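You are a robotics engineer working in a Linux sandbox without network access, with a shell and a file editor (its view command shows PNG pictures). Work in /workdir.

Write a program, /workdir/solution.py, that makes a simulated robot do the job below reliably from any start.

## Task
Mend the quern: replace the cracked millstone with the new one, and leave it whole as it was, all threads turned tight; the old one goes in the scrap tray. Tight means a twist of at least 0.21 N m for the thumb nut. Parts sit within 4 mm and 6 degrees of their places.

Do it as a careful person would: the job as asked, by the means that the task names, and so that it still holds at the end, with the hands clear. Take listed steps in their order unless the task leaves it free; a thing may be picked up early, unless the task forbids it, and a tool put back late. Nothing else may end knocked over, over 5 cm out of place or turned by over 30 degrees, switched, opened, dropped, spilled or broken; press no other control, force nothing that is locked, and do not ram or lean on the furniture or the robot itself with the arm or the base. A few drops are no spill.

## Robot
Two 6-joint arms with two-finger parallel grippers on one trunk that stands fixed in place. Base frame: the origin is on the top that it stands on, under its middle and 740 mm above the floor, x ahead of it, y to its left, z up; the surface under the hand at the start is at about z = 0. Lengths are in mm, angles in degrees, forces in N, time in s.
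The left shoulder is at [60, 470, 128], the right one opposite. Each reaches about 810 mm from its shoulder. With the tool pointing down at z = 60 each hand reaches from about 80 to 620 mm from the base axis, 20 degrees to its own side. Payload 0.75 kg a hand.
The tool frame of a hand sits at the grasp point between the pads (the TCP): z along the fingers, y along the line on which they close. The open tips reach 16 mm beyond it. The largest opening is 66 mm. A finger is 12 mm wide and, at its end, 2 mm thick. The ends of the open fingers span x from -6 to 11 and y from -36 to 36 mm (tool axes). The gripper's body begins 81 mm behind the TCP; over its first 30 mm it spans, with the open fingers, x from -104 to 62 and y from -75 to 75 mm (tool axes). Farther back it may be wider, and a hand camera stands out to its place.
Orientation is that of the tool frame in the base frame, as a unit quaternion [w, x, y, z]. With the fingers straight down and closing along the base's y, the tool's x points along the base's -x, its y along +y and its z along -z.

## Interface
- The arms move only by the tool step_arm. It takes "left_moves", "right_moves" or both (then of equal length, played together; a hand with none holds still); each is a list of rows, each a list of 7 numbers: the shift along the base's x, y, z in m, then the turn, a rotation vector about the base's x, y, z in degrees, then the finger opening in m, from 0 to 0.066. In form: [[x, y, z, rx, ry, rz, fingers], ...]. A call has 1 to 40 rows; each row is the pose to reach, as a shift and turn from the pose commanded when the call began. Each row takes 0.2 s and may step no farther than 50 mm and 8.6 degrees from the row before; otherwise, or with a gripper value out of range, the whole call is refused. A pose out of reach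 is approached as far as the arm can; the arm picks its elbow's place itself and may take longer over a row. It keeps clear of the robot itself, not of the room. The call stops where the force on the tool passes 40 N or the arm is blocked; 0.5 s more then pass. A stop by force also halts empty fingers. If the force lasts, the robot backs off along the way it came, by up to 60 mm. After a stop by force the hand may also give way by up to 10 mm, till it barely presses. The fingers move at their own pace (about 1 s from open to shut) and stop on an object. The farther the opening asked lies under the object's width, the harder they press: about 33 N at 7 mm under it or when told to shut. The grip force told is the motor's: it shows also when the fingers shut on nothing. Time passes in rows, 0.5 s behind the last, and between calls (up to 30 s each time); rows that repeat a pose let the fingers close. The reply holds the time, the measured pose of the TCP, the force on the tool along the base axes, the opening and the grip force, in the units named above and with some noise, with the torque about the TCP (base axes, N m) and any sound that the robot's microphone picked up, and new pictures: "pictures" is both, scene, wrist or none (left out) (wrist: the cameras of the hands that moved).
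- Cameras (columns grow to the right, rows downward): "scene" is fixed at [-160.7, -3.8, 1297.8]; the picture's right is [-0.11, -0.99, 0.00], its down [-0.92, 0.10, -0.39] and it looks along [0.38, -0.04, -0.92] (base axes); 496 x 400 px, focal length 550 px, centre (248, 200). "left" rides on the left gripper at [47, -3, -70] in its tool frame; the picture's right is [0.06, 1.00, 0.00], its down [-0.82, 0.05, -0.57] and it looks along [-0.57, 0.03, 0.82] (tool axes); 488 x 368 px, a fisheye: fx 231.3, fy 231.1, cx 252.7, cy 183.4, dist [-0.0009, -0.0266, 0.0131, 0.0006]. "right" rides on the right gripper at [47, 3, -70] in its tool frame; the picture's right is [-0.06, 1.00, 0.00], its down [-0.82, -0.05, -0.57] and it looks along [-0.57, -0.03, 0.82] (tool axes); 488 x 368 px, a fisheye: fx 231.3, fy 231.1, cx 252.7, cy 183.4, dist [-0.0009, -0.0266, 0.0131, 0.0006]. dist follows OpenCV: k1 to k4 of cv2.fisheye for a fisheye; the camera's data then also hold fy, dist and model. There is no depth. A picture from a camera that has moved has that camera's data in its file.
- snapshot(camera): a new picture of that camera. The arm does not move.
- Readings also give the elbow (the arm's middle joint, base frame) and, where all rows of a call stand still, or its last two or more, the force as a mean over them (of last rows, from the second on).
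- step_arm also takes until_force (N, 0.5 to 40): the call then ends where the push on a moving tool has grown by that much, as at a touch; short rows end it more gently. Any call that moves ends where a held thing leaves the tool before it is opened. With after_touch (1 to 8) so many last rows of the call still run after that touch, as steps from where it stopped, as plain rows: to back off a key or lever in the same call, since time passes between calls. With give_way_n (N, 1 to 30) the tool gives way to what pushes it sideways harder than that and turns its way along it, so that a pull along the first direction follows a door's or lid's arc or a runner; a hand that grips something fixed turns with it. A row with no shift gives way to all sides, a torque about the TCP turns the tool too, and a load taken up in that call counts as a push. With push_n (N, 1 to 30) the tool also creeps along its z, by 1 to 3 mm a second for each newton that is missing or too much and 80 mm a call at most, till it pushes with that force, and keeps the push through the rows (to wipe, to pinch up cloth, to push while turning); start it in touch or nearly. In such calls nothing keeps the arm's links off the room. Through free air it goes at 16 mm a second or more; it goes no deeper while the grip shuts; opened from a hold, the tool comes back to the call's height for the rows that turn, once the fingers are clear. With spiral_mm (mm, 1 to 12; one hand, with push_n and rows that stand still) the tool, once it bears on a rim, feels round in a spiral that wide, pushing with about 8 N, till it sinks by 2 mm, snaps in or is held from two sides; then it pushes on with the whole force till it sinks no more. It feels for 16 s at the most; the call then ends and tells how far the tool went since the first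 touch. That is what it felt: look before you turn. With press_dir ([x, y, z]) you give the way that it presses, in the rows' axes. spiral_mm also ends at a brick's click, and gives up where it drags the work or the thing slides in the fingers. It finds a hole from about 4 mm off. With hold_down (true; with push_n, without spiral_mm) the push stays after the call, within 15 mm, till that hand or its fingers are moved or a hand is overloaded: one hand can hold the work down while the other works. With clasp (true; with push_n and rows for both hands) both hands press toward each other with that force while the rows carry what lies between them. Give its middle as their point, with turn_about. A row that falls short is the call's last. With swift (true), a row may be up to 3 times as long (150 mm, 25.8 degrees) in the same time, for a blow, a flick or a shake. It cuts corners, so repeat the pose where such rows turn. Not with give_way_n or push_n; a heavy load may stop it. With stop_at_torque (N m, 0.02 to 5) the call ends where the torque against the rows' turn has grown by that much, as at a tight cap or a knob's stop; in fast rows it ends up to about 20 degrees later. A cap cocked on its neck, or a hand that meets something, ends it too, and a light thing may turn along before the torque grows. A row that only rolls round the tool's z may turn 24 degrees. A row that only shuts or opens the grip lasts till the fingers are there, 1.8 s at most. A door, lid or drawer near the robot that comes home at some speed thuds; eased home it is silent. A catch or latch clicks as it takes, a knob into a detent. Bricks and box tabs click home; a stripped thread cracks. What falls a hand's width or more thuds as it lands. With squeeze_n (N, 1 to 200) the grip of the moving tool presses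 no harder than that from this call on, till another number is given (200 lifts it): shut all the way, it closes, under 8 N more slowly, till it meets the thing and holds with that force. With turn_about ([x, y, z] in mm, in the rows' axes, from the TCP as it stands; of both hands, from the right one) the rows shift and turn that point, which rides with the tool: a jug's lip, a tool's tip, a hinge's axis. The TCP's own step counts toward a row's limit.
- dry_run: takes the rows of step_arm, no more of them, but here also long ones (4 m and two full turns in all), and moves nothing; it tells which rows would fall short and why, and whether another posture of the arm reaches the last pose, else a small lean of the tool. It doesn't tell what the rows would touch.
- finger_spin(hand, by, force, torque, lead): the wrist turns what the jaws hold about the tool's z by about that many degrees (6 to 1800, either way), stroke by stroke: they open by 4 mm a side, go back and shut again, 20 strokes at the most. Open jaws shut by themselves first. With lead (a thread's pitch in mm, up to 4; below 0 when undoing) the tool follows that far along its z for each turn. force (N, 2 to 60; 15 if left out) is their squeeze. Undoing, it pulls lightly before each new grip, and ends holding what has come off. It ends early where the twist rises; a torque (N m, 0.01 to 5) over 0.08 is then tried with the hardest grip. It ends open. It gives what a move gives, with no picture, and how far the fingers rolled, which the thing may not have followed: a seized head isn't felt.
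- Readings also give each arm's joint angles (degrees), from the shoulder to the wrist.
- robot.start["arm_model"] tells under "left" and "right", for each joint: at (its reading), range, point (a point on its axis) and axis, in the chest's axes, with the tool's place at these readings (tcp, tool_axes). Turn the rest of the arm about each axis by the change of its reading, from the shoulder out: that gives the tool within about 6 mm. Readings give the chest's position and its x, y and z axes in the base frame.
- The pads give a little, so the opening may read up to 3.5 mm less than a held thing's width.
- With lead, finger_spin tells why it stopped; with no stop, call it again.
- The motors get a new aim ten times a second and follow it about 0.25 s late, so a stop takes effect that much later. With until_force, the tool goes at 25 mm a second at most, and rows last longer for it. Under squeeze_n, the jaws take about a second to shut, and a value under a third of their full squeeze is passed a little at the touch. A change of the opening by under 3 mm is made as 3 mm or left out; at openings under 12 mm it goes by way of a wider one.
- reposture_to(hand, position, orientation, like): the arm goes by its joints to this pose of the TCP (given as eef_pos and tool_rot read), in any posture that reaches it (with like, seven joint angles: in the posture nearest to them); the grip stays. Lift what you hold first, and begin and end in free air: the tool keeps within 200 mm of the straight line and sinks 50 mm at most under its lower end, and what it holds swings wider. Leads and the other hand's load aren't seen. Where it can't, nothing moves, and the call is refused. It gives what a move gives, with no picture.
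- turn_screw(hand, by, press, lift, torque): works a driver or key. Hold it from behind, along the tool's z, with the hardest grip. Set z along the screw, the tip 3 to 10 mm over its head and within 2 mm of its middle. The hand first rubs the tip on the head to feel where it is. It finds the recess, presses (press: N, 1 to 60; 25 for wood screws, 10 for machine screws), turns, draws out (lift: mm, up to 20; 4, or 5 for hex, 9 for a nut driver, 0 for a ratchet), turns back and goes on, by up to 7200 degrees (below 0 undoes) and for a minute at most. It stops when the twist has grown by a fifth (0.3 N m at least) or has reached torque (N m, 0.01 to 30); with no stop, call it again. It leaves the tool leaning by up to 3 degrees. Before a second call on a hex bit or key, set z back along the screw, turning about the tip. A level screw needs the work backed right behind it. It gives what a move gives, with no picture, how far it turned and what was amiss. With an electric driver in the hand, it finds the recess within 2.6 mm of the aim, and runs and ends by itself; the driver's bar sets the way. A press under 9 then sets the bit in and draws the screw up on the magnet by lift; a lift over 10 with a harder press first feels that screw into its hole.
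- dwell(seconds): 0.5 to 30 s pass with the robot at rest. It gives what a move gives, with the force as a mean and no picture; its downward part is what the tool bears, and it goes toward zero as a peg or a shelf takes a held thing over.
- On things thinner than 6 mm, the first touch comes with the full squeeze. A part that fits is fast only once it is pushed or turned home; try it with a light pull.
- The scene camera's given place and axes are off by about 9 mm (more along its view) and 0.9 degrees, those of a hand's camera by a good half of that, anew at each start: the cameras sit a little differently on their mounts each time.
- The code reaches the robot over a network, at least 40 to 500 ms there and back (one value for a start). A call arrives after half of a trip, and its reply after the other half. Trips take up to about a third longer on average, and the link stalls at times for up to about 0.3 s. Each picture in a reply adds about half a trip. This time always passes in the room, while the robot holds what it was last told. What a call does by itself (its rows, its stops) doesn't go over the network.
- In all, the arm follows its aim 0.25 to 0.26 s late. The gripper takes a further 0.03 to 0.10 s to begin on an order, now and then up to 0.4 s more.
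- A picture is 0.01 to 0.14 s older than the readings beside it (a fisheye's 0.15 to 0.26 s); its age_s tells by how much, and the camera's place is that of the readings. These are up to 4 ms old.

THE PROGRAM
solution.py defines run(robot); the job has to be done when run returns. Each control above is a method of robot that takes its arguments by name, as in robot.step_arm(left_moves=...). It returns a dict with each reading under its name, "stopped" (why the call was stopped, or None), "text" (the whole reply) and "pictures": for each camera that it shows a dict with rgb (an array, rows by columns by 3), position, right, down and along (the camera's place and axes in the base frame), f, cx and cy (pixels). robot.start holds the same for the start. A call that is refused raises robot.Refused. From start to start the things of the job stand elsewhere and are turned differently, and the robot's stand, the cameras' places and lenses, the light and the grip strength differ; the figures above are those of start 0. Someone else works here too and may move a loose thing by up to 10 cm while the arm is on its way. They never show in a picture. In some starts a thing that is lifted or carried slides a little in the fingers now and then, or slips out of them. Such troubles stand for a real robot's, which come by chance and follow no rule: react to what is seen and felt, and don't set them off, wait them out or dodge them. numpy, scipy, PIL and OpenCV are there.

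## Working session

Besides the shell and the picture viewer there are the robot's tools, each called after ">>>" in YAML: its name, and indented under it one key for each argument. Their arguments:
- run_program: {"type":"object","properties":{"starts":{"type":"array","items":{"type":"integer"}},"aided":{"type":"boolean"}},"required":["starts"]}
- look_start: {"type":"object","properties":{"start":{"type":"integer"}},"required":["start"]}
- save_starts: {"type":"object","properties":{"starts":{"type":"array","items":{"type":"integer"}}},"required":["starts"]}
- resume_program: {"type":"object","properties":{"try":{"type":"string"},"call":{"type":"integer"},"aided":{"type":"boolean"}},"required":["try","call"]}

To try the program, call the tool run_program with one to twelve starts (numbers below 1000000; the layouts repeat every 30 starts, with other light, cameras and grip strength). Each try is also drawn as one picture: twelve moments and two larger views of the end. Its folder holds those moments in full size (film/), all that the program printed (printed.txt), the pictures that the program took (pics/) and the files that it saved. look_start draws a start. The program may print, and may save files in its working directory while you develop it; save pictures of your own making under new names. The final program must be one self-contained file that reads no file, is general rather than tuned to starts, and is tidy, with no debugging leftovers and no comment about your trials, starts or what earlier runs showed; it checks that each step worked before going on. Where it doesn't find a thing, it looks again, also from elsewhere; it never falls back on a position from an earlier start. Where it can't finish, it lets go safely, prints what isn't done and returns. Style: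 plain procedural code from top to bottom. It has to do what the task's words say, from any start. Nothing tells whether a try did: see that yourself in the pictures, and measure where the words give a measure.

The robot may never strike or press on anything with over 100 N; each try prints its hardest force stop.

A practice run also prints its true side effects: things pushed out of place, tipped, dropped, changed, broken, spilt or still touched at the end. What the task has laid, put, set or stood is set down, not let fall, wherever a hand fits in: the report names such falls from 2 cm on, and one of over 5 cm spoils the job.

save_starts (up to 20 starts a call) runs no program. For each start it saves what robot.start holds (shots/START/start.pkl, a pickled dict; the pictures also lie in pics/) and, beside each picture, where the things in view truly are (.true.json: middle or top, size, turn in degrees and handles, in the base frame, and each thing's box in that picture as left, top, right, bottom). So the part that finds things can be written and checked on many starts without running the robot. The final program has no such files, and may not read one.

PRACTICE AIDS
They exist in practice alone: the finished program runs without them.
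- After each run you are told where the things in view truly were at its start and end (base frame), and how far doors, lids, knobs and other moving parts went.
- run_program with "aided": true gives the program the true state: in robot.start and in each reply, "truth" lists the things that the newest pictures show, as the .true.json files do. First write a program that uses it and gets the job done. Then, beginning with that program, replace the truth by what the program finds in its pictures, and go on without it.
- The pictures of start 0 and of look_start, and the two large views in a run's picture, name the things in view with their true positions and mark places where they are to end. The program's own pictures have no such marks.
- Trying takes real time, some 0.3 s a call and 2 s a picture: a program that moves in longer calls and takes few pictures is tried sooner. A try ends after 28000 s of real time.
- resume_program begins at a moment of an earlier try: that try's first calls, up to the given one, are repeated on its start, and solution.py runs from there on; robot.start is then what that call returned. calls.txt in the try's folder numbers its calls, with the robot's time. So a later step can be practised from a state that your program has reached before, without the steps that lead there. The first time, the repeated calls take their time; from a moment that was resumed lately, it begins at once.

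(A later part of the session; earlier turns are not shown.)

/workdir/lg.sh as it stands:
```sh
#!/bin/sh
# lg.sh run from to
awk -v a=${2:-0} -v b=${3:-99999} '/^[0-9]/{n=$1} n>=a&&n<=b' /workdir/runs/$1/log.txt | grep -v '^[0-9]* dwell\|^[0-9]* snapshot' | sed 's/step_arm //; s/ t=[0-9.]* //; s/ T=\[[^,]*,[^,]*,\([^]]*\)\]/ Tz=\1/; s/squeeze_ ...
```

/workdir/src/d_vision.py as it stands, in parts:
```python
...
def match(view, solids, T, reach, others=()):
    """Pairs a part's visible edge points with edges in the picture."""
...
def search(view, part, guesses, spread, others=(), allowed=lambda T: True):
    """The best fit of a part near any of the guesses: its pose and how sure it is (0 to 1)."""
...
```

```bash
cd /workdir; sh lg.sh 038_start32 70 130 200 | grep -v 'seen\|truth' | head -50; echo; sh lg.sh 038_start74 349 420 230 | head -90
```

```text
70 r rows=18 at=[ 297.9 -224. 244.2] tilt=[ 3. -4.6] j7=13.1 F=[2.4, 2.4, 1.6] Tz= -0.02 w=65.9/0.1
71 r rows=10 at=[ 288.3 -440.2 253. ] tilt=[-0.1 -1.2] j7=0.0 F=[2.9, 1.0, 1.9] Tz= 0.02 w=65.9/0.1
 new millstone spotted 0.59 [316.1 297.3 11. ] yaw -2.5 tilt 0.0
74 l rows=18 at=[248.7 329.9 249. ] tilt=[0. 0.2] j7=2.3 F=[-2.8, 1.7, -1.6] Tz= -0.01 w=65.9/0.0
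 new millstone spotted 0.78 [316.8 291.8 11. ] yaw 113.6 tilt 0.0
77 l rows=16 at=[249.9 569.9 247.3] tilt=[0.1 0.1] j7=1.6 F=[-1.6, -1.8, -0.7] Tz= 0.02 w=65.9/0.1
 scrap tray spotted 0.75 [ 248.4 -149.7 11. ] yaw -3.5 tilt 0.0
 [(array([-0.7, 0.4, -0.7, 1.2, 1.4, -2.1]), array([ 46.8, -10.7, -77.1])), (array([ 2. , 1.1, -1.4, -4.8, -0.4, 2.5]), array([ 47.9, -0.9, -75.8]))] [307.4 60.9 11. ] yaw -107.0 tilt 0.0
 CHECKPOINT 0 79
82 l rows=18 at=[283.9 276.4 215.4] tilt=[0.7 0.4] j7=20.6 F=[-3.4, 3.0, -1.6] Tz= 0.02 w=44.2/0.1
83 l rows=12 at=[305.3 59.6 192. ] tilt=[ 0.1 -0.1] j7=2.2 F=[-3.7, 4.8, -3.0] Tz= -0.01 w=44.2/0.2
84 l rows=3 at=[306.6 57.7 172.3] tilt=[-0.4 -0.2] j7=2.0 F=[1.8, -2.9, 2.1] Tz= 0.01 w=44.2/0.0
85 reposture_tohand=left l rows=0 at=[306.7 57.8 172.1] tilt=[-0.4 -0.2] j7=2.0 F=[2.1, -3.1, 1.2] Tz= 0.03 w=44.2/0.1
88 l rows=9 at=[307. 59.1 171.6] tilt=[-0.1 0. ] j7=-159.9 F=[-1.2, 1.4, -0.2] Tz= -0.01 w=44.2/0.0
89 l rows=7 at=[306.6 61. 145.4] tilt=[-0.1 0.1] j7=-160.2 F=[2.4, -4.7, 1.1] Tz= -0.02 w=44.2/0.0
90 l rows=2 at=[307.3 61.6 143.6] tilt=[0.2 0. ] j7=-160.2 F=[-0.9, 1.4, 0.1] Tz= 0.0 w=44.2/0.0
91 l rows=2 at=[307.6 60.9 142.3] tilt=[0.2 0. ] j7=-159.9 F=[-0.5, 1.0, 0.9] Tz= -0.02 w=44.2/0.1
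94squeeze_n=20 l rows=2 at=[307.3 60.6 141.9] tilt=[0.1 0.1] j7=-159.8 F=[0.5, 0.3, 5.0] Tz= -0.03 w=29.1/18.4
95 l rows=8 at=[307.7 60.1 142.3] tilt=[-0.1 0.1] j7=-0.3 F=[-2.0, 4.0, 2.9] Tz= -0.04 w=28.5/19.6
96 l rows=8 at=[307.5 61. 143. ] tilt=[0.3 0.1] j7=159.5 F=[-3.7, 5.3, 3.9] Tz= -0.04 w=28.5/18.9
 stroke from 0.05635641480236586
97 l rows=2 at=[309. 59.8 141.1] tilt=[ 0.1 -0.1] j7=160.2 F=[-2.4, 3.8, -0.3] Tz= -0.05 w=44.5/0.1
98 l rows=9 at=[308.1 60.6 139.2] tilt=[0.4 0.1] j7=0.6 F=[-1.2, 2.2, -0.6] Tz= 0.0 w=44.5/0.0
99 l rows=9 at=[309.3 60.7 139.6] tilt=[0.2 0. ] j7=-160.0 F=[-0.7, 0.6, 0.4] Tz= 0.02 w=44.5/0.3
100 l rows=2 at=[306.5 60.5 139.9] tilt=[0.6 0.3] j7=-159.8 F=[1.4, -2.3, -2.3] Tz= 0.0 w=44.5/0.1
101 l rows=2 at=[306.5 61.1 143.3] tilt=[0.3 0.1] j7=-159.9 F=[1.4, -2.0, -1.7] Tz= 0.02 w=44.5/0.0
104squeeze_n=20 l rows=2 at=[307. 60.9 146. ] tilt=[-0.2 -0.1] j7=-159.9 F=[2.2, -4.4, 0.0] Tz= 0.02 w=29.1/18.5
105 l rows=8 at=[307.5 59.8 146.7] tilt=[-0.5 -0.2] j7=-0.5 F=[2.5, -3.9, 0.8] Tz= -0.04 w=29.1/18.6
106 l rows=8 at=[307.4 61.1 147.2] tilt=[-0.3 -0.1] j7=159.2 F=[0.9, -1.2, 0.2] Tz= -0.03 w=29.1/18.8
 stroke from 0.8805721603534948
107 l rows=2 at=[307.4 61. 147.3] tilt=[-0.4 -0.1] j7=159.8 F=[3.5, -4.6, 1.6] Tz= -0.02 w=44.2/0.1
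108 l rows=8 at=[307.3 61. 147.7] tilt=[-0.6 -0.1] j7=0.3 F=[2.3, -2.3, -1.0] Tz= 0.03 w=44.2/0.0
109 l rows=8 at=[306.8 61.5 148.4] tilt=[-0.2 -0. ] j7=-159.1 F=[0.0, -0.7, -0.5] Tz= 0.0 w=44.2/0.1
110 l rows=2 at=[307. 61.1 147.2] tilt=[-0.3 -0.2] j7=-159.5 F=[-0.5, 1.5, 1.5] Tz= -0.03 w=44.2/0.0
111 l rows=2 at=[307.1 61.1 144.1] tilt=[-0.1 0. ] j7=-159.4 F=[0.7, -1.4, 1.0] Tz= 0.02 w=44.2/0.1
114squeeze_n=20 l rows=2 at=[306.4 61.2 142.2] tilt=[0.3 0.1] j7=-159.2 F=[0.8, -0.1, 4.7] Tz= 0.04 w=29.1/17.9
115 l rows=8 at=[307.3 60.2 142.7] tilt=[ 0.2 -0. ] j7=0.2 F=[0.2, -1.4, 3.5] Tz= -0.02 w=28.5/19.3
116 l rows=8 at=[307.4 60.6 143.3] tilt=[ 0.2 -0. ] j7=159.6 F=[-1.0, 0.7, 4.9] Tz= -0.05 w=28.5/19.5
 stroke from 1.5997874400313066
117 l rows=2 at=[307.3 60.8 143.2] tilt=[0.3 0.1] j7=159.9 F=[-0.1, 1.5, -0.4] Tz= -0.03 w=44.5/0.1
118 l rows=8 at=[306.3 60.7 142.6] tilt=[0.4 0.1] j7=0.5 F=[-0.6, 1.6, 0.6] Tz= 0.0 w=44.5/0.0
119 l rows=8 at=[306.2 61.2 141.7] tilt=[0.5 0.3] j7=-159.6 F=[0.7, -0.8, 0.9] Tz= 0.01 w=44.5/0.0
120 l rows=2 at=[307.4 60.5 142.6] tilt=[0. 0.1] j7=-160.1 F=[1.3, -2.5, -2.0] Tz= 0.04 w=44.5/0.1
121 l rows=2 at=[306.6 61.6 146.2] tilt=[-0. -0.] j7=-159.7 F=[3.2, -4.2, -0.1] Tz= 0.01 w=44.5/0.1
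124squeeze_n=20 l rows=2 at=[306.4 61.5 147.1] tilt=[-0.1 0. ] j7=-159.7 F=[2.8, -4.6, 0.3] Tz= -0.01 w=29.1/17.9
125 l rows=8 at=[307.8 59.9 147.9] tilt=[-0.8 -0.7] j7=-0.4 F=[4.0, -5.1, -0.4] Tz= -0.05 w=29.1/18.2
126 l rows=8 at=[307.3 62.4 148.3] tilt=[-0. -0.3] j7=159.6 F=[-0.3, 1.7, -0.3] Tz= -0.04 w=29.1/18.1
 stroke from 3.3746713571321436
127 l rows=2 at=[307.2 62.2 148.5] tilt=[-0.1 -0.4] j7=160.3 F=[1.6, -0.6, -0.4] Tz= 0.02 w=43.8/0.0
128 l rows=9 at=[307.2 61.1 148.7] tilt=[-0.5 -0.5] j7=0.6 F=[0.8, -2.5, -0.8] Tz= 0.0 w=43.8/0.0

 quern seen 0.78 [330.7 92.7 10.9] yaw -75.1 tilt 0.1
 new millstone seen 0.68 [330.6 92.6 64.7] yaw -74.0 tilt 0.1 change [-0.1 -0.1 -0.2 0. -0.1 -0.1]
 truth quern base [334.0, 82.0, 75.0] yaw -76.0 tilt 0
 truth millstone [331.0, 91.0, 94.0] yaw -75.0 tilt 0
 truth cracked millstone [270.0, -153.0, 44.0] yaw -67.0 tilt 0
 truth quern crank [263.0, 253.0, 36.0] yaw -1.0 tilt 0
 truth thumb nut [385.0, 279.0, 18.0] yaw -145.0 tilt 0
 truth scrap tray [272.0, -154.0, 22.0] yaw -82.0 tilt 0
 CHECKPOINT 4 349
350 l rows=2 at=[327.6 97.5 170.8] tilt=[-10.1 -20.2] j7=38.1 F=[-0.3, -1.0, -2.8] Tz= -0.01 w=51.8/0.0
351 l rows=8 at=[263.1 251.4 173.5] tilt=[-2. 0.4] j7=47.0 F=[2.4, -2.8, -0.6] Tz= -0.01 w=51.8/0.0
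352 l rows=5 at=[261.5 254. 115.2] tilt=[-1.3 1.8] j7=46.3 F=[0.8, -0.2, 2.2] Tz= 0.01 w=51.8/0.1
 crank seen 0.74 [258.8 252.9 12.2] yaw -0.5 tilt 2.0 change [-0.2 0.5 0.1 0. 0.1 -0.1]
355 l rows=5 at=[261.6 253.9 55.4] tilt=[-1.6 1.6] j7=45.2 F=[0.1, -0.2, 1.8] Tz= 0.03 w=51.8/0.1
 crank seen 0.69 [259.4 253. 10.9] yaw -0.3 tilt 1.4 change [ 0.6 0.1 -1.2 0.5 -0.3 0.2]
358 l rows=4 at=[261.7 253.2 33.3] tilt=[-1. 1.2] j7=46.0 F=[-0.6, 0.0, 0.6] Tz= -0.04 w=51.8/0.0
359 l rows=2 at=[261. 253.8 28.3] tilt=[-0.3 1.5] j7=46.6 F=[-0.8, 0.8, 0.8] Tz= 0.0 w=51.8/0.1
360 l rows=2 at=[262.4 252.9 31. ] tilt=[-0.8 0.9] j7=46.6 F=[1.6, -2.4, -2.0] Tz= 0.01 w=51.8/0.2
361 l rows=2 at=[262.9 253.4 29.5] tilt=[-0.9 1.3] j7=45.7 F=[-0.3, -0.1, 1.0] Tz= -0.02 w=51.8/0.0
 crank seen 0.62 [259.8 253. 10.1] yaw -0.2 tilt 1.2 change [ 0.4 0. -0.8 0.3 -0.1 0.1]
364 l rows=2 at=[262.9 253.6 28.6] tilt=[-0.8 1.3] j7=46.2 F=[1.4, -1.2, 4.0] Tz= 0.03 w=29.5/32.9
365 l rows=3 at=[262.1 254.8 37.8] tilt=[-0.7 1.5] j7=46.1 F=[1.2, -2.0, -5.3] Tz= -0.03 w=29.5/32.8
366 l rows=4 at=[262.9 253.6 54.3] tilt=[-0.9 1.2] j7=46.9 F=[-0.2, -0.1, -5.7] Tz= 0.03 w=29.5/33.1
 crank seen 0.76 [259.8 253.3 36.8] yaw 0.1 tilt 0.8 change [-0.2 0.6 -0.1 0.5 -0.2 -0.2]
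369 l rows=6 at=[262.5 254.2 155.7] tilt=[-1.1 1. ] j7=48.0 F=[0.1, -0.3, -2.4] Tz= -0.01 w=0.0/22.7 STOPPED stopped in row 5 (left hand): the held thing left the tool; the commanded pose is now the measured one
370 l rows=2 at=[262.6 254. 155.7] tilt=[-1.2 1. ] j7=47.9 F=[-0.1, 0.2, 0.6] Tz= -0.04 w=51.6/0.0
371 l rows=3 at=[261.7 254.4 189.3] tilt=[-1.9 0.2] j7=48.1 F=[0.5, -1.0, -1.9] Tz= -0.03 w=51.6/0.0
 crank seen 0.86 [258.4 235.9 12. ] yaw -0.2 tilt 0.9 change [ -0.9 -18.1 1. 0.7 0.6 -0.7]
374 l rows=3 at=[259.4 237. 169.4] tilt=[0.4 0.7] j7=50.7 F=[-1.3, 2.4, 0.5] Tz= 0.02 w=51.6/0.1
375 l rows=5 at=[262.7 234.1 116.9] tilt=[0.4 0.3] j7=50.9 F=[1.1, -0.7, 2.0] Tz= -0.02 w=51.6/0.0
 crank seen 0.72 [343.6 211. 12.2] yaw 0.1 tilt 1.1 change [ 85.1 -25. 0.2 -0.6 0.5 0.3]
378 l rows=3 at=[262.1 235.2 171.2] tilt=[0.5 0.1] j7=51.1 F=[0.7, 0.0, -2.8] Tz= 0.0 w=51.6/0.0
379 l rows=5 at=[345.8 211.8 165.2] tilt=[0.3 0.9] j7=43.7 F=[-2.6, 1.9, -1.5] Tz= 0.0 w=51.6/0.0
380 l rows=5 at=[347.1 210.3 118.1] tilt=[0.2 1.4] j7=43.5 F=[0.1, -0.2, 1.7] Tz= -0.01 w=51.6/0.1
 crank seen 0.71 [345.5 210.3 11.2] yaw -0.1 tilt 1.9 change [ 2. -0.7 -0.9 -1. 0.5 -0.3]
383 l rows=6 at=[349. 210.6 53.2] tilt=[-0.6 1.4] j7=42.2 F=[0.1, 0.0, 1.9] Tz= -0.02 w=51.6/0.1
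 crank seen 0.64 [345.8 210.1 10.8] yaw -0.2 tilt 1.9 change [ 0.2 -0.2 -0.4 -0.4 -0.2 -0.1]
386 l rows=4 at=[350. 209.3 46. ] tilt=[-2.1 1.2] j7=39.6 F=[-10.2, 11.9, 32.5] Tz= -0.33 w=49.9/0.1
387 l rows=2 at=[350. 209.3 45.7] tilt=[-2.4 1. ] j7=39.6 F=[-9.5, 11.4, 32.7] Tz= -0.32 w=49.9/0.0
 crank seen 0.66 [346.1 210.1 10.1] yaw -0.1 tilt 1.7 change [ 0.3 0. -0.7 0.4 -0. 0.1]
390 l rows=4 at=[348.3 210.9 71.2] tilt=[-1.8 1.9] j7=41.2 F=[1.5, 0.8, -2.1] Tz= 0.05 w=51.6/0.1
391 l rows=3 at=[349.9 211.2 113.3] tilt=[-0.8 1.7] j7=42.4 F=[1.3, -1.6, -2.3] Tz= 0.0 w=51.6/0.0
 crank seen 0.71 [345.7 210.2 11.3] yaw -0.2 tilt 2.1 change [-0.3 0. 1.2 -0.5 0.2 -0.1]
394 l rows=5 at=[349.4 209.3 56.2] tilt=[-1.2 1.2] j7=41.6 F=[0.9, -1.0, 1.5] Tz= -0.01 w=51.6/0.0
 crank seen 0.67 [346.2 209.9 10.4] yaw -0.2 tilt 1.9 change [ 0.4 -0.3 -0.9 -0. -0.3 -0. ]
397 l rows=4 at=[349.6 208.7 45.9] tilt=[-2.1 0.9] j7=39.5 F=[-10.6, 12.0, 33.2] Tz= -0.36 w=49.9/0.1
398 l rows=2 at=[349.7 208.7 45.9] tilt=[-2.2 0.9] j7=39.4 F=[-10.0, 11.6, 31.4] Tz= -0.35 w=49.9/0.1
 crank seen 0.64 [345.9 209.8 10.2] yaw -0.2 tilt 1.6 change [-0.3 -0.1 -0.3 0.6 0.1 -0.1]
401 l rows=4 at=[349.2 209.5 71.3] tilt=[-1.5 1.7] j7=41.3 F=[-0.1, -0.2, -1.9] Tz= 0.05 w=51.6/0.0
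402 l rows=3 at=[348.6 210.1 113.2] tilt=[-1.1 1.1] j7=42.4 F=[0.9, -0.1, -2.1] Tz= 0.02 w=51.6/0.0
 crank seen 0.73 [345.8 209.9 11.2] yaw -0.3 tilt 2.2 change [-0.1 0.1 1.1 -0.6 0.3 0. ]
405 l rows=5 at=[350.9 209.5 57. ] tilt=[-1.4 1.3] j7=41.3 F=[-0.7, 0.0, 2.1] Tz= 0.0 w=51.6/0.0
 crank seen 0.67 [346.2 209.7 10.6] yaw -0.3 tilt 2.0 change [ 0.4 -0.2 -0.6 -0.1 -0.3 -0. ]
408 l rows=4 at=[350.1 209.9 44.5] tilt=[-2.1 0.8] j7=40.0 F=[-8.2, 9.2, 22.5] Tz= -0.2 w=50.4/0.0
409 l rows=2 at=[350.2 209.9 44.5] tilt=[-2.1 0.8] j7=40.0 F=[-8.1, 9.5, 24.5] Tz= -0.19 w=50.4/0.0
 crank seen 0.63 [346.3 210. 9.9] yaw -0.3 tilt 1.7 change [ 0.1 0.3 -0.7 0.5 0. -0. ]
412 l rows=4 at=[348.2 209.7 71.9] tilt=[-1.5 1.7] j7=41.0 F=[0.2, -0.4, -2.0] Tz= 0.03 w=51.6/0.0
413 l rows=3 at=[349. 209.1 113.6] tilt=[-1.3 1.6] j7=42.1 F=[1.1, -1.3, -2.6] Tz= 0.03 w=51.6/0.0
 crank seen 0.70 [346.2 209.8 11.1] yaw -0.3 tilt 2.1 change [-0.2 -0.2 1.2 -0.5 0.1 0. ]
416 l rows=5 at=[350.5 209.6 54.9] tilt=[-1.1 1.2] j7=41.7 F=[0.7, -0.8, 1.4] Tz= -0.01 w=51.6/0.0
 crank seen 0.66 [346.2 209.7 10.6] yaw -0.2 tilt 1.8 change [ 0. -0.1 -0.5 0.2 -0.2 0. ]
419 l rows=4 at=[350.9 209.6 45.1] tilt=[-2. 0.6] j7=40.0 F=[-8.3, 9.6, 30.5] Tz= -0.33 w=50.2/0.1
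420 l rows=2 at=[351. 209.5 45.1] tilt=[-2. 0.6] j7=40.0 F=[-9.1, 8.7, 29.5] Tz= -0.3 w=50.2/0.0
```

```bash
cd /workdir; cat vw.py; python3 vw.py 038_start74 373 377 385 389 -o -s 1.5; ls runs/038_start74; cat runs/038_start74/printed.txt | tail -20
```

```text
"""vw.py run n1 n2 ... : montage of views (by call number) with the outlines known AFTER the view (state of next view) """
from hx import *
import argparse
a=argparse.ArgumentParser(); a.add_argument('run'); a.add_argument('n',type=int,nargs='*'); a.add_argument('-s',type=float,default=2); a.add_argument('-c',type=int,default=2); a.add_argument('-x',type=int,nargs=4); a.add_argument('-o',action='store_true')
a=a.parse_args(); make_parts()
V=pickle.load(open(f'runs/{a.run}/views.pkl','rb'))
if not a.n: print([(v.n, v.arm.name[0] if v.arm else 's') for v in V]); sys.exit()
ims=[]
for n in a.n:
    v=min(V,key=lambda v:abs(v.n-n)); items=[]
    st=getattr(v,'after',v.state)
    for p in S.parts: p.at=st[p.name][0]
    if a.o:
        for p in S.parts:
            if p.at is not None:
                P,px,_=outline(v,p.solids,p.at,screens(p)); items.append((px[usable(v,px)],(0,255,0)))
    im=draw(v,items,a.s)
    if a.x: im=im[int(a.x[1]*a.s):int(a.x[3]*a.s),int(a.x[0]*a.s):int(a.x[2]*a.s)]
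    im=im.copy(); cv2.putText(im,str(v.n),(4,16),0,0.6,(0,255,255),2); ims.append(im)
h=max(i.shape[0] for i in ims); w=max(i.shape[1] for i in ims)
ims=[cv2.copyMakeBorder(i,0,h-i.shape[0],0,w-i.shape[1],0) for i in ims]
while len(ims)%a.c: ims.append(np.zeros_like(ims[0]))
cv2.imwrite('v/a.png',np.vstack([np.hstack(ims[i:i+a.c]) for i in range(0,len(ims),a.c)]))
calls.txt
ck_0.pkl
ck_1.pkl
ck_2.pkl
ck_3.pkl
ck_4.pkl
film
film.png
log.pkl
log.txt
pics
printed.txt
solution.py
views.pkl
Traceback (most recent call last):
  File "solution.py", line 3, in run
    def run(robot): devrun(robot)
                    ~~~~~~^^^^^^^
  File "/workdir/hx.py", line 88, in devrun
    action(); tr(*ALL); save(str(k + 1))
    ~~~~~~^^
  File "/workdir/core.py", line 1485, in fit_crank
    shift(nearest_arm(S.base), S.crank, lambda: seat_of(S.crank), mount)
    ~~~~~^^^^^^^^^^^^^^^^^^^^^^^^^^^^^^^^^^^^^^^^^^^^^^^^^^^^^^^^^^^^^^^
  File "/workdir/core.py", line 1411, in shift
    if not pick(arm, part, place):
           ~~~~^^^^^^^^^^^^^^^^^^
  File "/workdir/core.py", line 1105, in pick
    raise Stuck(f"the {part.name} could not be gripped")
core.Stuck: the crank could not be gripped
```

View /workdir/v/a.png

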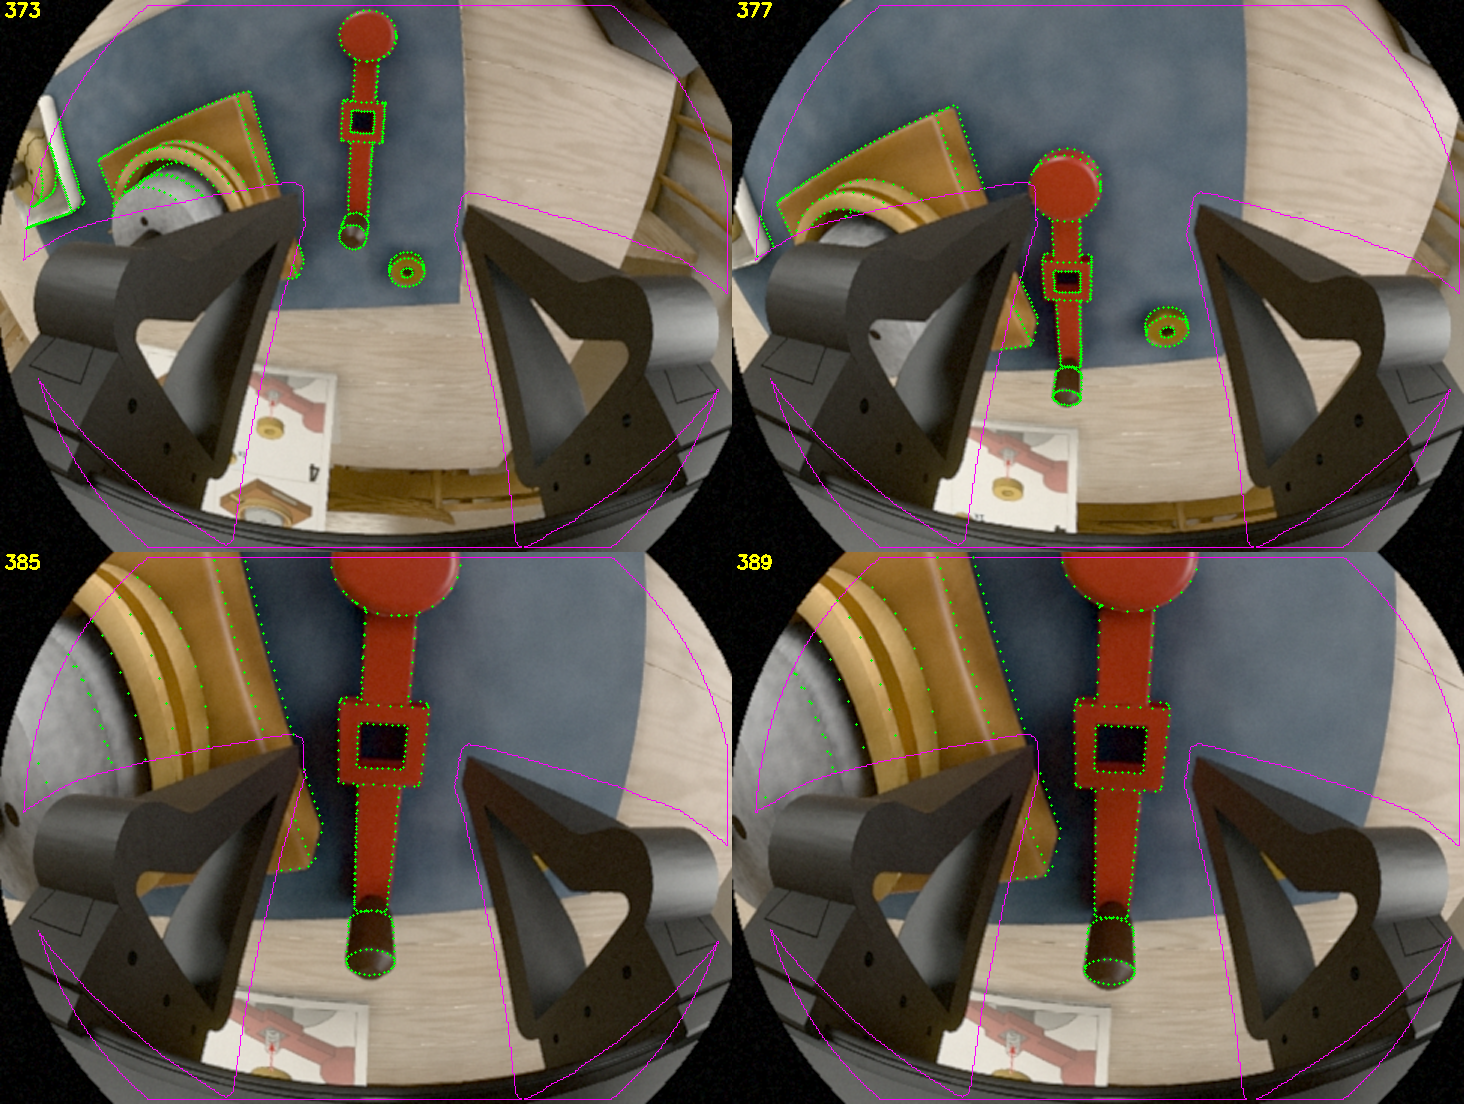

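```bash
cd /workdir; python3 - <<'E'
import glob,re,numpy as np
for f in sorted(glob.glob('runs/*/log.txt')):
    if f[5:8]<'020': continue
    n=0; slip=-99; out=[]
    for l in open(f):
        m=re.match(r'(\d+) ',l)
        if m:
            n=int(m[1])
            if 'left the tool' in l: slip=n
            continue
        m=re.search(r'^\s*(.*) seen ([\d.]+) \[(.*?)\].*change \[(.*?)\]',l)
        if m and float(m[2])>0.45:
            c=np.array(m[4].split(),float)
            if np.hypot(*c[:2])>22: out.append(f'{n}{"*" if n-slip<6 else ""}:{m[1].split()[-1]} {np.hypot(*c[:2]):.0f}')
    if out: print(f[5:-8],out)
E
grep -il "someone\|moved by" runs/*/printed.txt runs/*/calls.txt | head; sed -n 370,380p runs/038_start74/calls.txt | cut -c1-200
```

```text
021_start18 ['254:tray 72', '259:tray 71', '264:tray 73']
021_start4 ['331:tray 164', '373:tray 160', '387:tray 161', '420*:millstone 52']
031_start49 ['336:crank 30']
034_start30 ['268:millstone 63']
035_start32 ['324:millstone 28']
035_start39 ['389:nut 85']
038_start69 ['352*:crank 44']
038_start74 ['377:crank 89']
370 604.0 s step_arm
371 605.3 s step_arm
372 606.4 s dwell
373 606.6 s snapshot
374 609.2 s step_arm
375 610.8 s step_arm
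376 612.0 s dwell
377 612.1 s snapshot
378 615.6 s step_arm
379 617.3 s step_arm
380 618.9 s step_arm
```

```bash
cd /workdir; sh lg.sh 038_start64 274 300 230; tail -8 runs/038_start64/printed.txt
```

```text
 scrap tray seen 0.90 [ 264.9 -176.7 9.6] yaw 1.0 tilt 0.1 change [ 0.7 -3.2 -1.4 -0.1 0. -0.1]
 truth quern base [360.0, 40.0, 75.0] yaw -85.0 tilt 0
 truth millstone [164.0, 147.0, 38.0] yaw -139.0 tilt 13
 truth cracked millstone [265.0, -174.0, 44.0] yaw -89.0 tilt 0
 truth quern crank [299.0, 227.0, 36.0] yaw 0.0 tilt 0
 truth thumb nut [433.0, 211.0, 18.0] yaw -155.0 tilt 0
 truth scrap tray [265.0, -178.0, 22.0] yaw -89.0 tilt 0
 CHECKPOINT 3 274
275 r rows=5 at=[ 264.8 -173.8 207.1] tilt=[ 17.9 -17. ] j7=9.8 F=[-0.2, 0.6, -2.7] Tz= 0.01 w=51.9/0.0
276 r rows=13 at=[ 289.9 -439.8 250.2] tilt=[-0.1 -0.3] j7=-4.8 F=[-2.0, -0.7, -3.3] Tz= 0.01 w=51.9/0.1
277 l rows=24 at=[168.9 142.9 136. ] tilt=[0.6 0.1] j7=7.3 F=[-0.7, 2.5, -1.2] Tz= 0.02 w=52.5/0.1
 new millstone seen 0.59 [170.9 144.3 10.7] yaw 99.6 tilt 11.5 change [ 0.9 -0.7 -0.3 0. -11.5 -2.2]
 stone tilt 0.78 [171.4 144.2 10.8] yaw 99.5 tilt 13.1
 stone turn [(-139, np.float64(30.0)), (-20, np.float64(16.9)), (100, np.float64(12.9))]
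280 l rows=14 at=[160.1 140.7 143.7] tilt=[-8.4 -4. ] j7=-67.6 F=[1.8, -3.3, -0.2] Tz= 0.04 w=52.5/0.2
281 l rows=6 at=[159.3 143.8 77.9] tilt=[-7.7 -3.7] j7=-67.6 F=[-0.7, -0.8, 2.3] Tz= 0.0 w=52.5/0.1
 new millstone seen 0.84 [170.5 144.2 10.5] yaw -139.0 tilt 13.0 change [-0.9 -0.1 -0.4 0.3 0.2 0.3]
 stone tilt 0.80 [170.6 144.2 10.6] yaw -139.0 tilt 13.2
 stone turn [(-139, np.float64(35.7)), (-20, np.float64(12.7)), (100, np.float64(12.8))]
 calls 283 real 676 cpu 33
    if not pick(arm, part, place):
           ~~~~^^^^^^^^^^^^^^^^^^
  File "/workdir/core.py", line 1098, in pick
    glide(arm, up(4) @ part.at @ hold, 8)
    ~~~~~^^^^^^^^^^^^^^^^^^^^^^^^^^^^^^^^
  File "/workdir/core.py", line 280, in glide
    raise Stuck(f"the {arm.name} arm does not reach {np.round(T[:3, 3])}")
core.Stuck: the left arm does not reach [159. 143.  58.]
```

```bash
cd /workdir; sh lg.sh 034_start30 255 275 200; echo; sh lg.sh 035_start32 310 328 200; echo; sh lg.sh 035_start39 378 392 200; echo;  sh lg.sh 031_start49 326 340 200; echo; sh lg.sh 021_start18 245 256 200
```

```text
 scrap tray seen 0.92 [ 243.5 -211.6 9.9] yaw 2.7 tilt 0.0 change [ 0.2 -0.3 -2.5 -0. 0. -1.2]
 truth quern base [316.0, -14.0, 75.0] yaw -48.0 tilt 0
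 truth millstone [303.0, 202.0, 40.0] yaw 93.0 tilt 0
 truth cracked millstone [244.0, -213.0, 44.0] yaw 169.0 tilt 0
 truth quern crank [417.0, -172.0, 36.0] yaw 89.0 tilt 0
 truth thumb nut [355.0, -177.0, 18.0] yaw 169.0 tilt 0
 truth scrap tray [244.0, -213.0, 22.0] yaw -88.0 tilt 0
 CHECKPOINT 3 256
257 r rows=6 at=[ 243.8 -208.5 207.2] tilt=[-3.2 0.7] j7=-1.6 F=[1.1, 0.7, -2.0] Tz= 0.0 w=51.9/0.1
258 r rows=16 at=[ 286.8 -440.9 254.6] tilt=[ 0.2 -0.6] j7=6.6 F=[0.4, 0.1, -2.2] Tz= -0.05 w=51.9/0.1
259 l rows=18 at=[292.7 297.5 184.8] tilt=[ 4.6 -1.2] j7=67.3 F=[-1.3, 1.1, 0.6] Tz= 0.03 w=52.1/0.0
260 l rows=8 at=[300.6 204.2 138.9] tilt=[ 6.3 -5.1] j7=102.1 F=[-1.8, 2.7, -1.0] Tz= 0.0 w=52.1/0.0
 new millstone seen 0.88 [300.7 201.8 11.8] yaw 93.6 tilt 0.6 change [ 0.7 -0.8 0.8 0.5 -0.4 -1.4]
 stone tilt 0.90 [300.7 201.9 11.8] yaw 93.6 tilt 0.9
 stone turn [(94, np.float64(35.7)), (-147, np.float64(22.3)), (-27, np.float64(20.6))]
263 l rows=5 at=[303. 199.5 83.1] tilt=[ 6.3 -6.3] j7=103.7 F=[0.6, 0.6, 2.1] Tz= 0.02 w=52.1/0.0
 new millstone seen 0.18 [289.7 222. 11.8] yaw 1.9 tilt 1.5 change [-11. 20.1 0. 1. 2.1 -91.6]
 stone tilt 0.14 [300.5 207.5 12.2] yaw 94.3 tilt 14.7
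266 l rows=4 at=[300.5 203.2 140.5] tilt=[ 6.6 -6. ] j7=101.2 F=[-0.5, -0.7, -2.2] Tz= -0.01 w=52.1/0.0
 new millstone seen 0.85 [238.8 192.5 12.3] yaw 92.9 tilt 0.2 change [-61.9 -9.3 0.4 -0.4 0.6 -0.7]
 stone tilt 0.96 [238.7 192.5 12.3] yaw 92.9 tilt 0.3
 stone turn [(93, np.float64(28.4)), (-147, np.float64(16.3)), (-27, np.float64(11.2))]
269 l rows=4 at=[241.7 192. 146.1] tilt=[ 5.4 -5.5] j7=109.0 F=[1.7, -3.5, 0.4] Tz= -0.05 w=52.1/0.1
 new millstone seen 0.80 [238.3 192.5 12.4] yaw 93.0 tilt 0.5 change [-0.5 -0.1 0.1 0.2 -0.6 0.1]
 stone tilt 0.85 [238.3 192.5 12.4] yaw 93.0 tilt 0.8
 stone turn [(93, np.float64(34.9)), (-147, np.float64(24.3)), (-27, np.float64(23.7))]
272 l rows=6 at=[238.3 194.2 81.2] tilt=[ 6.9 -5.5] j7=112.0 F=[0.7, -0.6, 2.6] Tz= 0.01 w=52.1/0.0
 new millstone seen 0.87 [238.6 192.2 11.7] yaw 93.0 tilt 0.6 change [ 0.3 -0.3 -0.8 0. 0.1 -0. ]
 stone tilt 0.85 [238.6 192.1 11.8] yaw 93.0 tilt 0.4
 stone turn [(93, np.float64(39.4)), (-147, np.float64(13.7)), (-27, np.float64(10.5))]
275 l rows=4 at=[239.8 193.5 58.9] tilt=[ 6.4 -5.6] j7=112.1 F=[0.0, -0.1, 2.5] Tz= 0.03 w=52.1/0.1

310 l rows=18 at=[297.3 349.8 247.1] tilt=[-0.5 -1.3] j7=27.7 F=[2.9, -2.1, 1.2] Tz= -0.05 w=52.5/0.0
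311 l rows=7 at=[289.9 438.9 254. ] tilt=[-0.2 -1.1] j7=2.3 F=[3.3, -0.7, 2.2] Tz= 0.0 w=52.5/0.1
 new millstone spotted 0.45 [317.7 46.7 11. ] yaw 17.6 tilt 0.0
314 l rows=23 at=[320.8 49.4 163.3] tilt=[0.9 0.6] j7=78.1 F=[-3.3, 5.9, -2.6] Tz= 0.0 w=52.5/0.0
315 l rows=3 at=[321.2 47.5 136.9] tilt=[0.2 0.1] j7=77.9 F=[3.9, -6.8, 1.0] Tz= -0.01 w=52.5/0.0
 new millstone seen 0.51 [311.3 59.1 11. ] yaw 31.3 tilt 0.1 change [-6.4 12.4 -0. -0.1 0.1 13.6]
 stone tilt 0.00 [311.3 59.1 11. ] yaw 31.3 tilt 0.1
 stone turn [(-61, np.float64(0.4)), (60, np.float64(-3.0)), (180, np.float64(-3.1))]
318 l rows=9 at=[313.3 57.5 137.9] tilt=[-0.3 -0.1] j7=29.6 F=[3.4, -5.3, 0.5] Tz= 0.0 w=52.5/0.1
319 l rows=5 at=[313.3 57. 81.2] tilt=[0. 0.2] j7=30.0 F=[0.1, -1.2, 1.9] Tz= 0.0 w=52.5/0.0
 new millstone seen 0.38 [294.1 53.7 10.6] yaw 8.0 tilt 0.2 change [-17.2 -5.4 -0.4 0.2 0.2 68.6]
 stone tilt 0.00 [311.3 59.1 11. ] yaw -60.6 tilt 0.2
322 l rows=4 at=[312.8 59.5 133.9] tilt=[0.4 0.2] j7=29.8 F=[0.5, -0.1, -1.3] Tz= 0.01 w=52.5/0.0
 new millstone seen 1.00 [337.9 51.2 11.1] yaw 67.9 tilt 0.4 change [ 26.6 -7.9 0.1 0.6 0.1 128.5]
 stone tilt 0.00 [337.9 51.2 11.1] yaw 67.9 tilt 0.4
 stone turn [(157, np.float64(8.9)), (-84, np.float64(0.8)), (36, np.float64(-1.8))]
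 calls 324 real 653 cpu 40

 quern seen 0.89 [332.8 33.4 10.9] yaw -79.8 tilt 0.0
 crank seen 0.77 [332.7 33.6 112.5] yaw -80.7 tilt 0.1 change [-0.1 0.2 -1.6 -0. -0. -0.5]
 truth quern base [325.0, 22.0, 75.0] yaw -80.0 tilt 0
 truth millstone [323.0, 32.0, 94.0] yaw -81.0 tilt 0
 truth cracked millstone [254.0, -215.0, 44.0] yaw 109.0 tilt 0
 truth quern crank [323.0, 31.0, 140.0] yaw -81.0 tilt 0
 truth thumb nut [208.0, 147.0, 18.0] yaw 139.0 tilt 0
 truth scrap tray [254.0, -211.0, 22.0] yaw -88.0 tilt 0
 CHECKPOINT 5 378
379 l rows=3 at=[334.3 33.3 195.3] tilt=[0.2 0. ] j7=-24.4 F=[-4.2, 7.5, -2.9] Tz= -0.01 w=52.4/0.0
380 l rows=14 at=[219.7 145.6 202.3] tilt=[-7.7 1.1] j7=-46.6 F=[1.5, -3.4, 2.2] Tz= 0.0 w=52.4/0.1
381 l rows=7 at=[216.6 145.7 115.4] tilt=[-6.9 2. ] j7=-48.3 F=[1.4, -0.1, 1.1] Tz= -0.01 w=52.4/0.1
 thumb nut seen 0.83 [216.2 144.8 10.3] yaw 29.8 tilt 7.1 change [-0. 0.6 0.2 -0. 0. -0. ]
384 l rows=5 at=[217.1 146.9 55.2] tilt=[-6.9 1.6] j7=-49.2 F=[0.1, -0.1, 2.1] Tz= -0.02 w=52.4/0.0
 thumb nut seen 0.00 [187.7 118.2 10.3] yaw 29.8 tilt 7.1 change [-28.6 -26.6 0. -0. -0. 0. ]
387 l rows=4 at=[215.1 148.1 114.2] tilt=[-7.3 1.9] j7=-48.3 F=[-0.5, -0.2, -1.9] Tz= 0.0 w=52.4/0.1
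 thumb nut seen 0.64 [202.4 60.7 9.8] yaw -0.9 tilt 0.0 change [-13.9 -84.2 -0.5 6.3 -3.6 -30.9]
390 l rows=4 at=[214.3 150. 197. ] tilt=[-7.6 1.7] j7=-46.9 F=[-0.1, -0.6, -2.8] Tz= 0.03 w=52.4/0.0
391 l rows=9 at=[202.4 58.5 194.2] tilt=[-0.4 0.2] j7=-7.3 F=[-2.1, 5.0, -2.0] Tz= -0.01 w=52.4/0.1
392 l rows=7 at=[204. 57.4 119.5] tilt=[-0.5 -0.5] j7=-6.8 F=[0.3, -0.6, 1.1] Tz= 0.01 w=52.4/0.0

326 l rows=2 at=[344.8 -23.7 108.4] tilt=[-15.8 -5.7] j7=166.5 F=[-0.9, 1.4, 0.2] Tz= -0.01 w=51.7/0.1
327 l rows=5 at=[344.5 -23.5 154.1] tilt=[-16.1 -5.8] j7=167.0 F=[-0.4, -0.7, -2.4] Tz= 0.0 w=51.7/0.0
 quern seen 0.90 [345.5 -27.7 10.5] yaw -70.3 tilt 0.1
 new millstone seen 0.80 [345.8 -28.2 64.6] yaw -70.2 tilt 0.0 change [ 0.4 -0.5 0.1 0. -0. 0.2]
 truth quern base [339.0, -37.0, 75.0] yaw -71.0 tilt 0
 truth millstone [337.0, -29.0, 94.0] yaw -71.0 tilt 0
 truth cracked millstone [265.0, -267.0, 44.0] yaw -84.0 tilt 0
 truth quern crank [413.0, -210.0, 36.0] yaw -45.0 tilt 0
 truth thumb nut [219.0, -157.0, 18.0] yaw -150.0 tilt 0
 truth scrap tray [265.0, -263.0, 22.0] yaw -84.0 tilt 0
 CHECKPOINT 4 329
330 l rows=4 at=[343.6 -23.6 208.4] tilt=[-16.5 -5.7] j7=167.6 F=[-3.7, 7.8, -2.8] Tz= -0.02 w=51.7/0.0
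331 l rows=20 at=[309.4 267.3 243.9] tilt=[-4.4 -5.4] j7=74.7 F=[3.3, -2.5, 1.5] Tz= 0.03 w=51.7/0.0
332 l rows=16 at=[286.9 440.3 261.7] tilt=[-0.3 -2.7] j7=-0.2 F=[3.0, -1.1, 0.6] Tz= 0.01 w=51.7/0.0
333 r rows=20 at=[ 416.2 -221.4 118.9] tilt=[0.4 1.1] j7=79.8 F=[-2.8, -2.2, -0.8] Tz= 0.0 w=51.9/0.1
334 r rows=2 at=[ 420.7 -209.5 111.5] tilt=[0.2 1.2] j7=83.4 F=[-2.8, -2.4, -0.6] Tz= 0.0 w=51.9/0.2
 crank seen 0.81 [ 411.9 -179. 10.4] yaw -44.7 tilt 1.3 change [-8.9 28.5 0.4 0.3 -0. 0.3]
337 r rows=4 at=[ 422. -208.7 170.9] tilt=[0.6 1. ] j7=83.5 F=[1.4, 0.8, -2.1] Tz= 0.01 w=51.9/0.1
338 r rows=3 at=[ 414.1 -181.1 168.9] tilt=[0.5 1. ] j7=86.5 F=[-3.0, -3.0, -0.4] Tz= -0.01 w=51.9/0.0
339 r rows=5 at=[ 415. -179.7 117.3] tilt=[0.8 1. ] j7=86.3 F=[0.5, 0.0, 1.7] Tz= -0.03 w=51.9/0.1

245 r rows=5 at=[299.9 75.7 169.2] tilt=[19.9 -3.4] j7=158.5 F=[-0.6, -1.6, -8.0] Tz= -0.04 w=26.5/32.5
246 r rows=5 at=[298.3 76.5 190.6] tilt=[20.1 -3.5] j7=159.0 F=[-3.4, -6.6, -8.4] Tz= -0.03 w=26.5/32.7
 cracked millstone seen 0.83 [299.6 82. 149.9] yaw -99.8 tilt 0.6 change [ 0.4 -0.3 -0.1 -0.3 -0.6 -0.6]
249 r rows=2 at=[298.4 77. 200.3] tilt=[19.9 -3.4] j7=159.3 F=[-3.4, -8.7, -8.5] Tz= 0.03 w=26.5/32.4
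250 r rows=20 at=[298.9 68.3 168.6] tilt=[17.6 -2.5] j7=158.3 F=[-3.6, -7.8, -1.2] Tz= 0.02 w=25.7/33.3 STOPPED stopped in row 4 (right hand): the force on the tool passed its limit at 40 N (the readi
251 r rows=20 at=[ 252.7 -176.8 119.9] tilt=[18.2 -4.9] j7=150.0 F=[2.7, 3.5, -5.8] Tz= 0.03 w=25.7/33.1
252 r rows=5 at=[ 242.8 -234.8 110.8] tilt=[17.9 -6.3] j7=146.6 F=[2.6, 3.7, -5.5] Tz= -0.02 w=25.7/32.4
 cracked millstone seen 0.30 [ 245.4 -227.8 61.8] yaw -111.0 tilt 6.4 change [ 1.2 3. -7.7 7. -2.7 -0.1]
 scrap tray seen 0.63 [ 202.9 -148.6 10.7] yaw -0.2 tilt 0.0 change [-72.1 5.1 -0.3 -0. -0. -6. ]
255 r rows=2 at=[ 239.7 -240.1 132.9] tilt=[17.3 -6.1] j7=148.6 F=[0.7, 0.9, -7.9] Tz= -0.07 w=25.7/33.1
256 r rows=4 at=[ 193.1 -231. 142.9] tilt=[20.9 -2.9] j7=139.5 F=[2.8, 2.9, -4.7] Tz= -0.03 w=25.7/33.3
```

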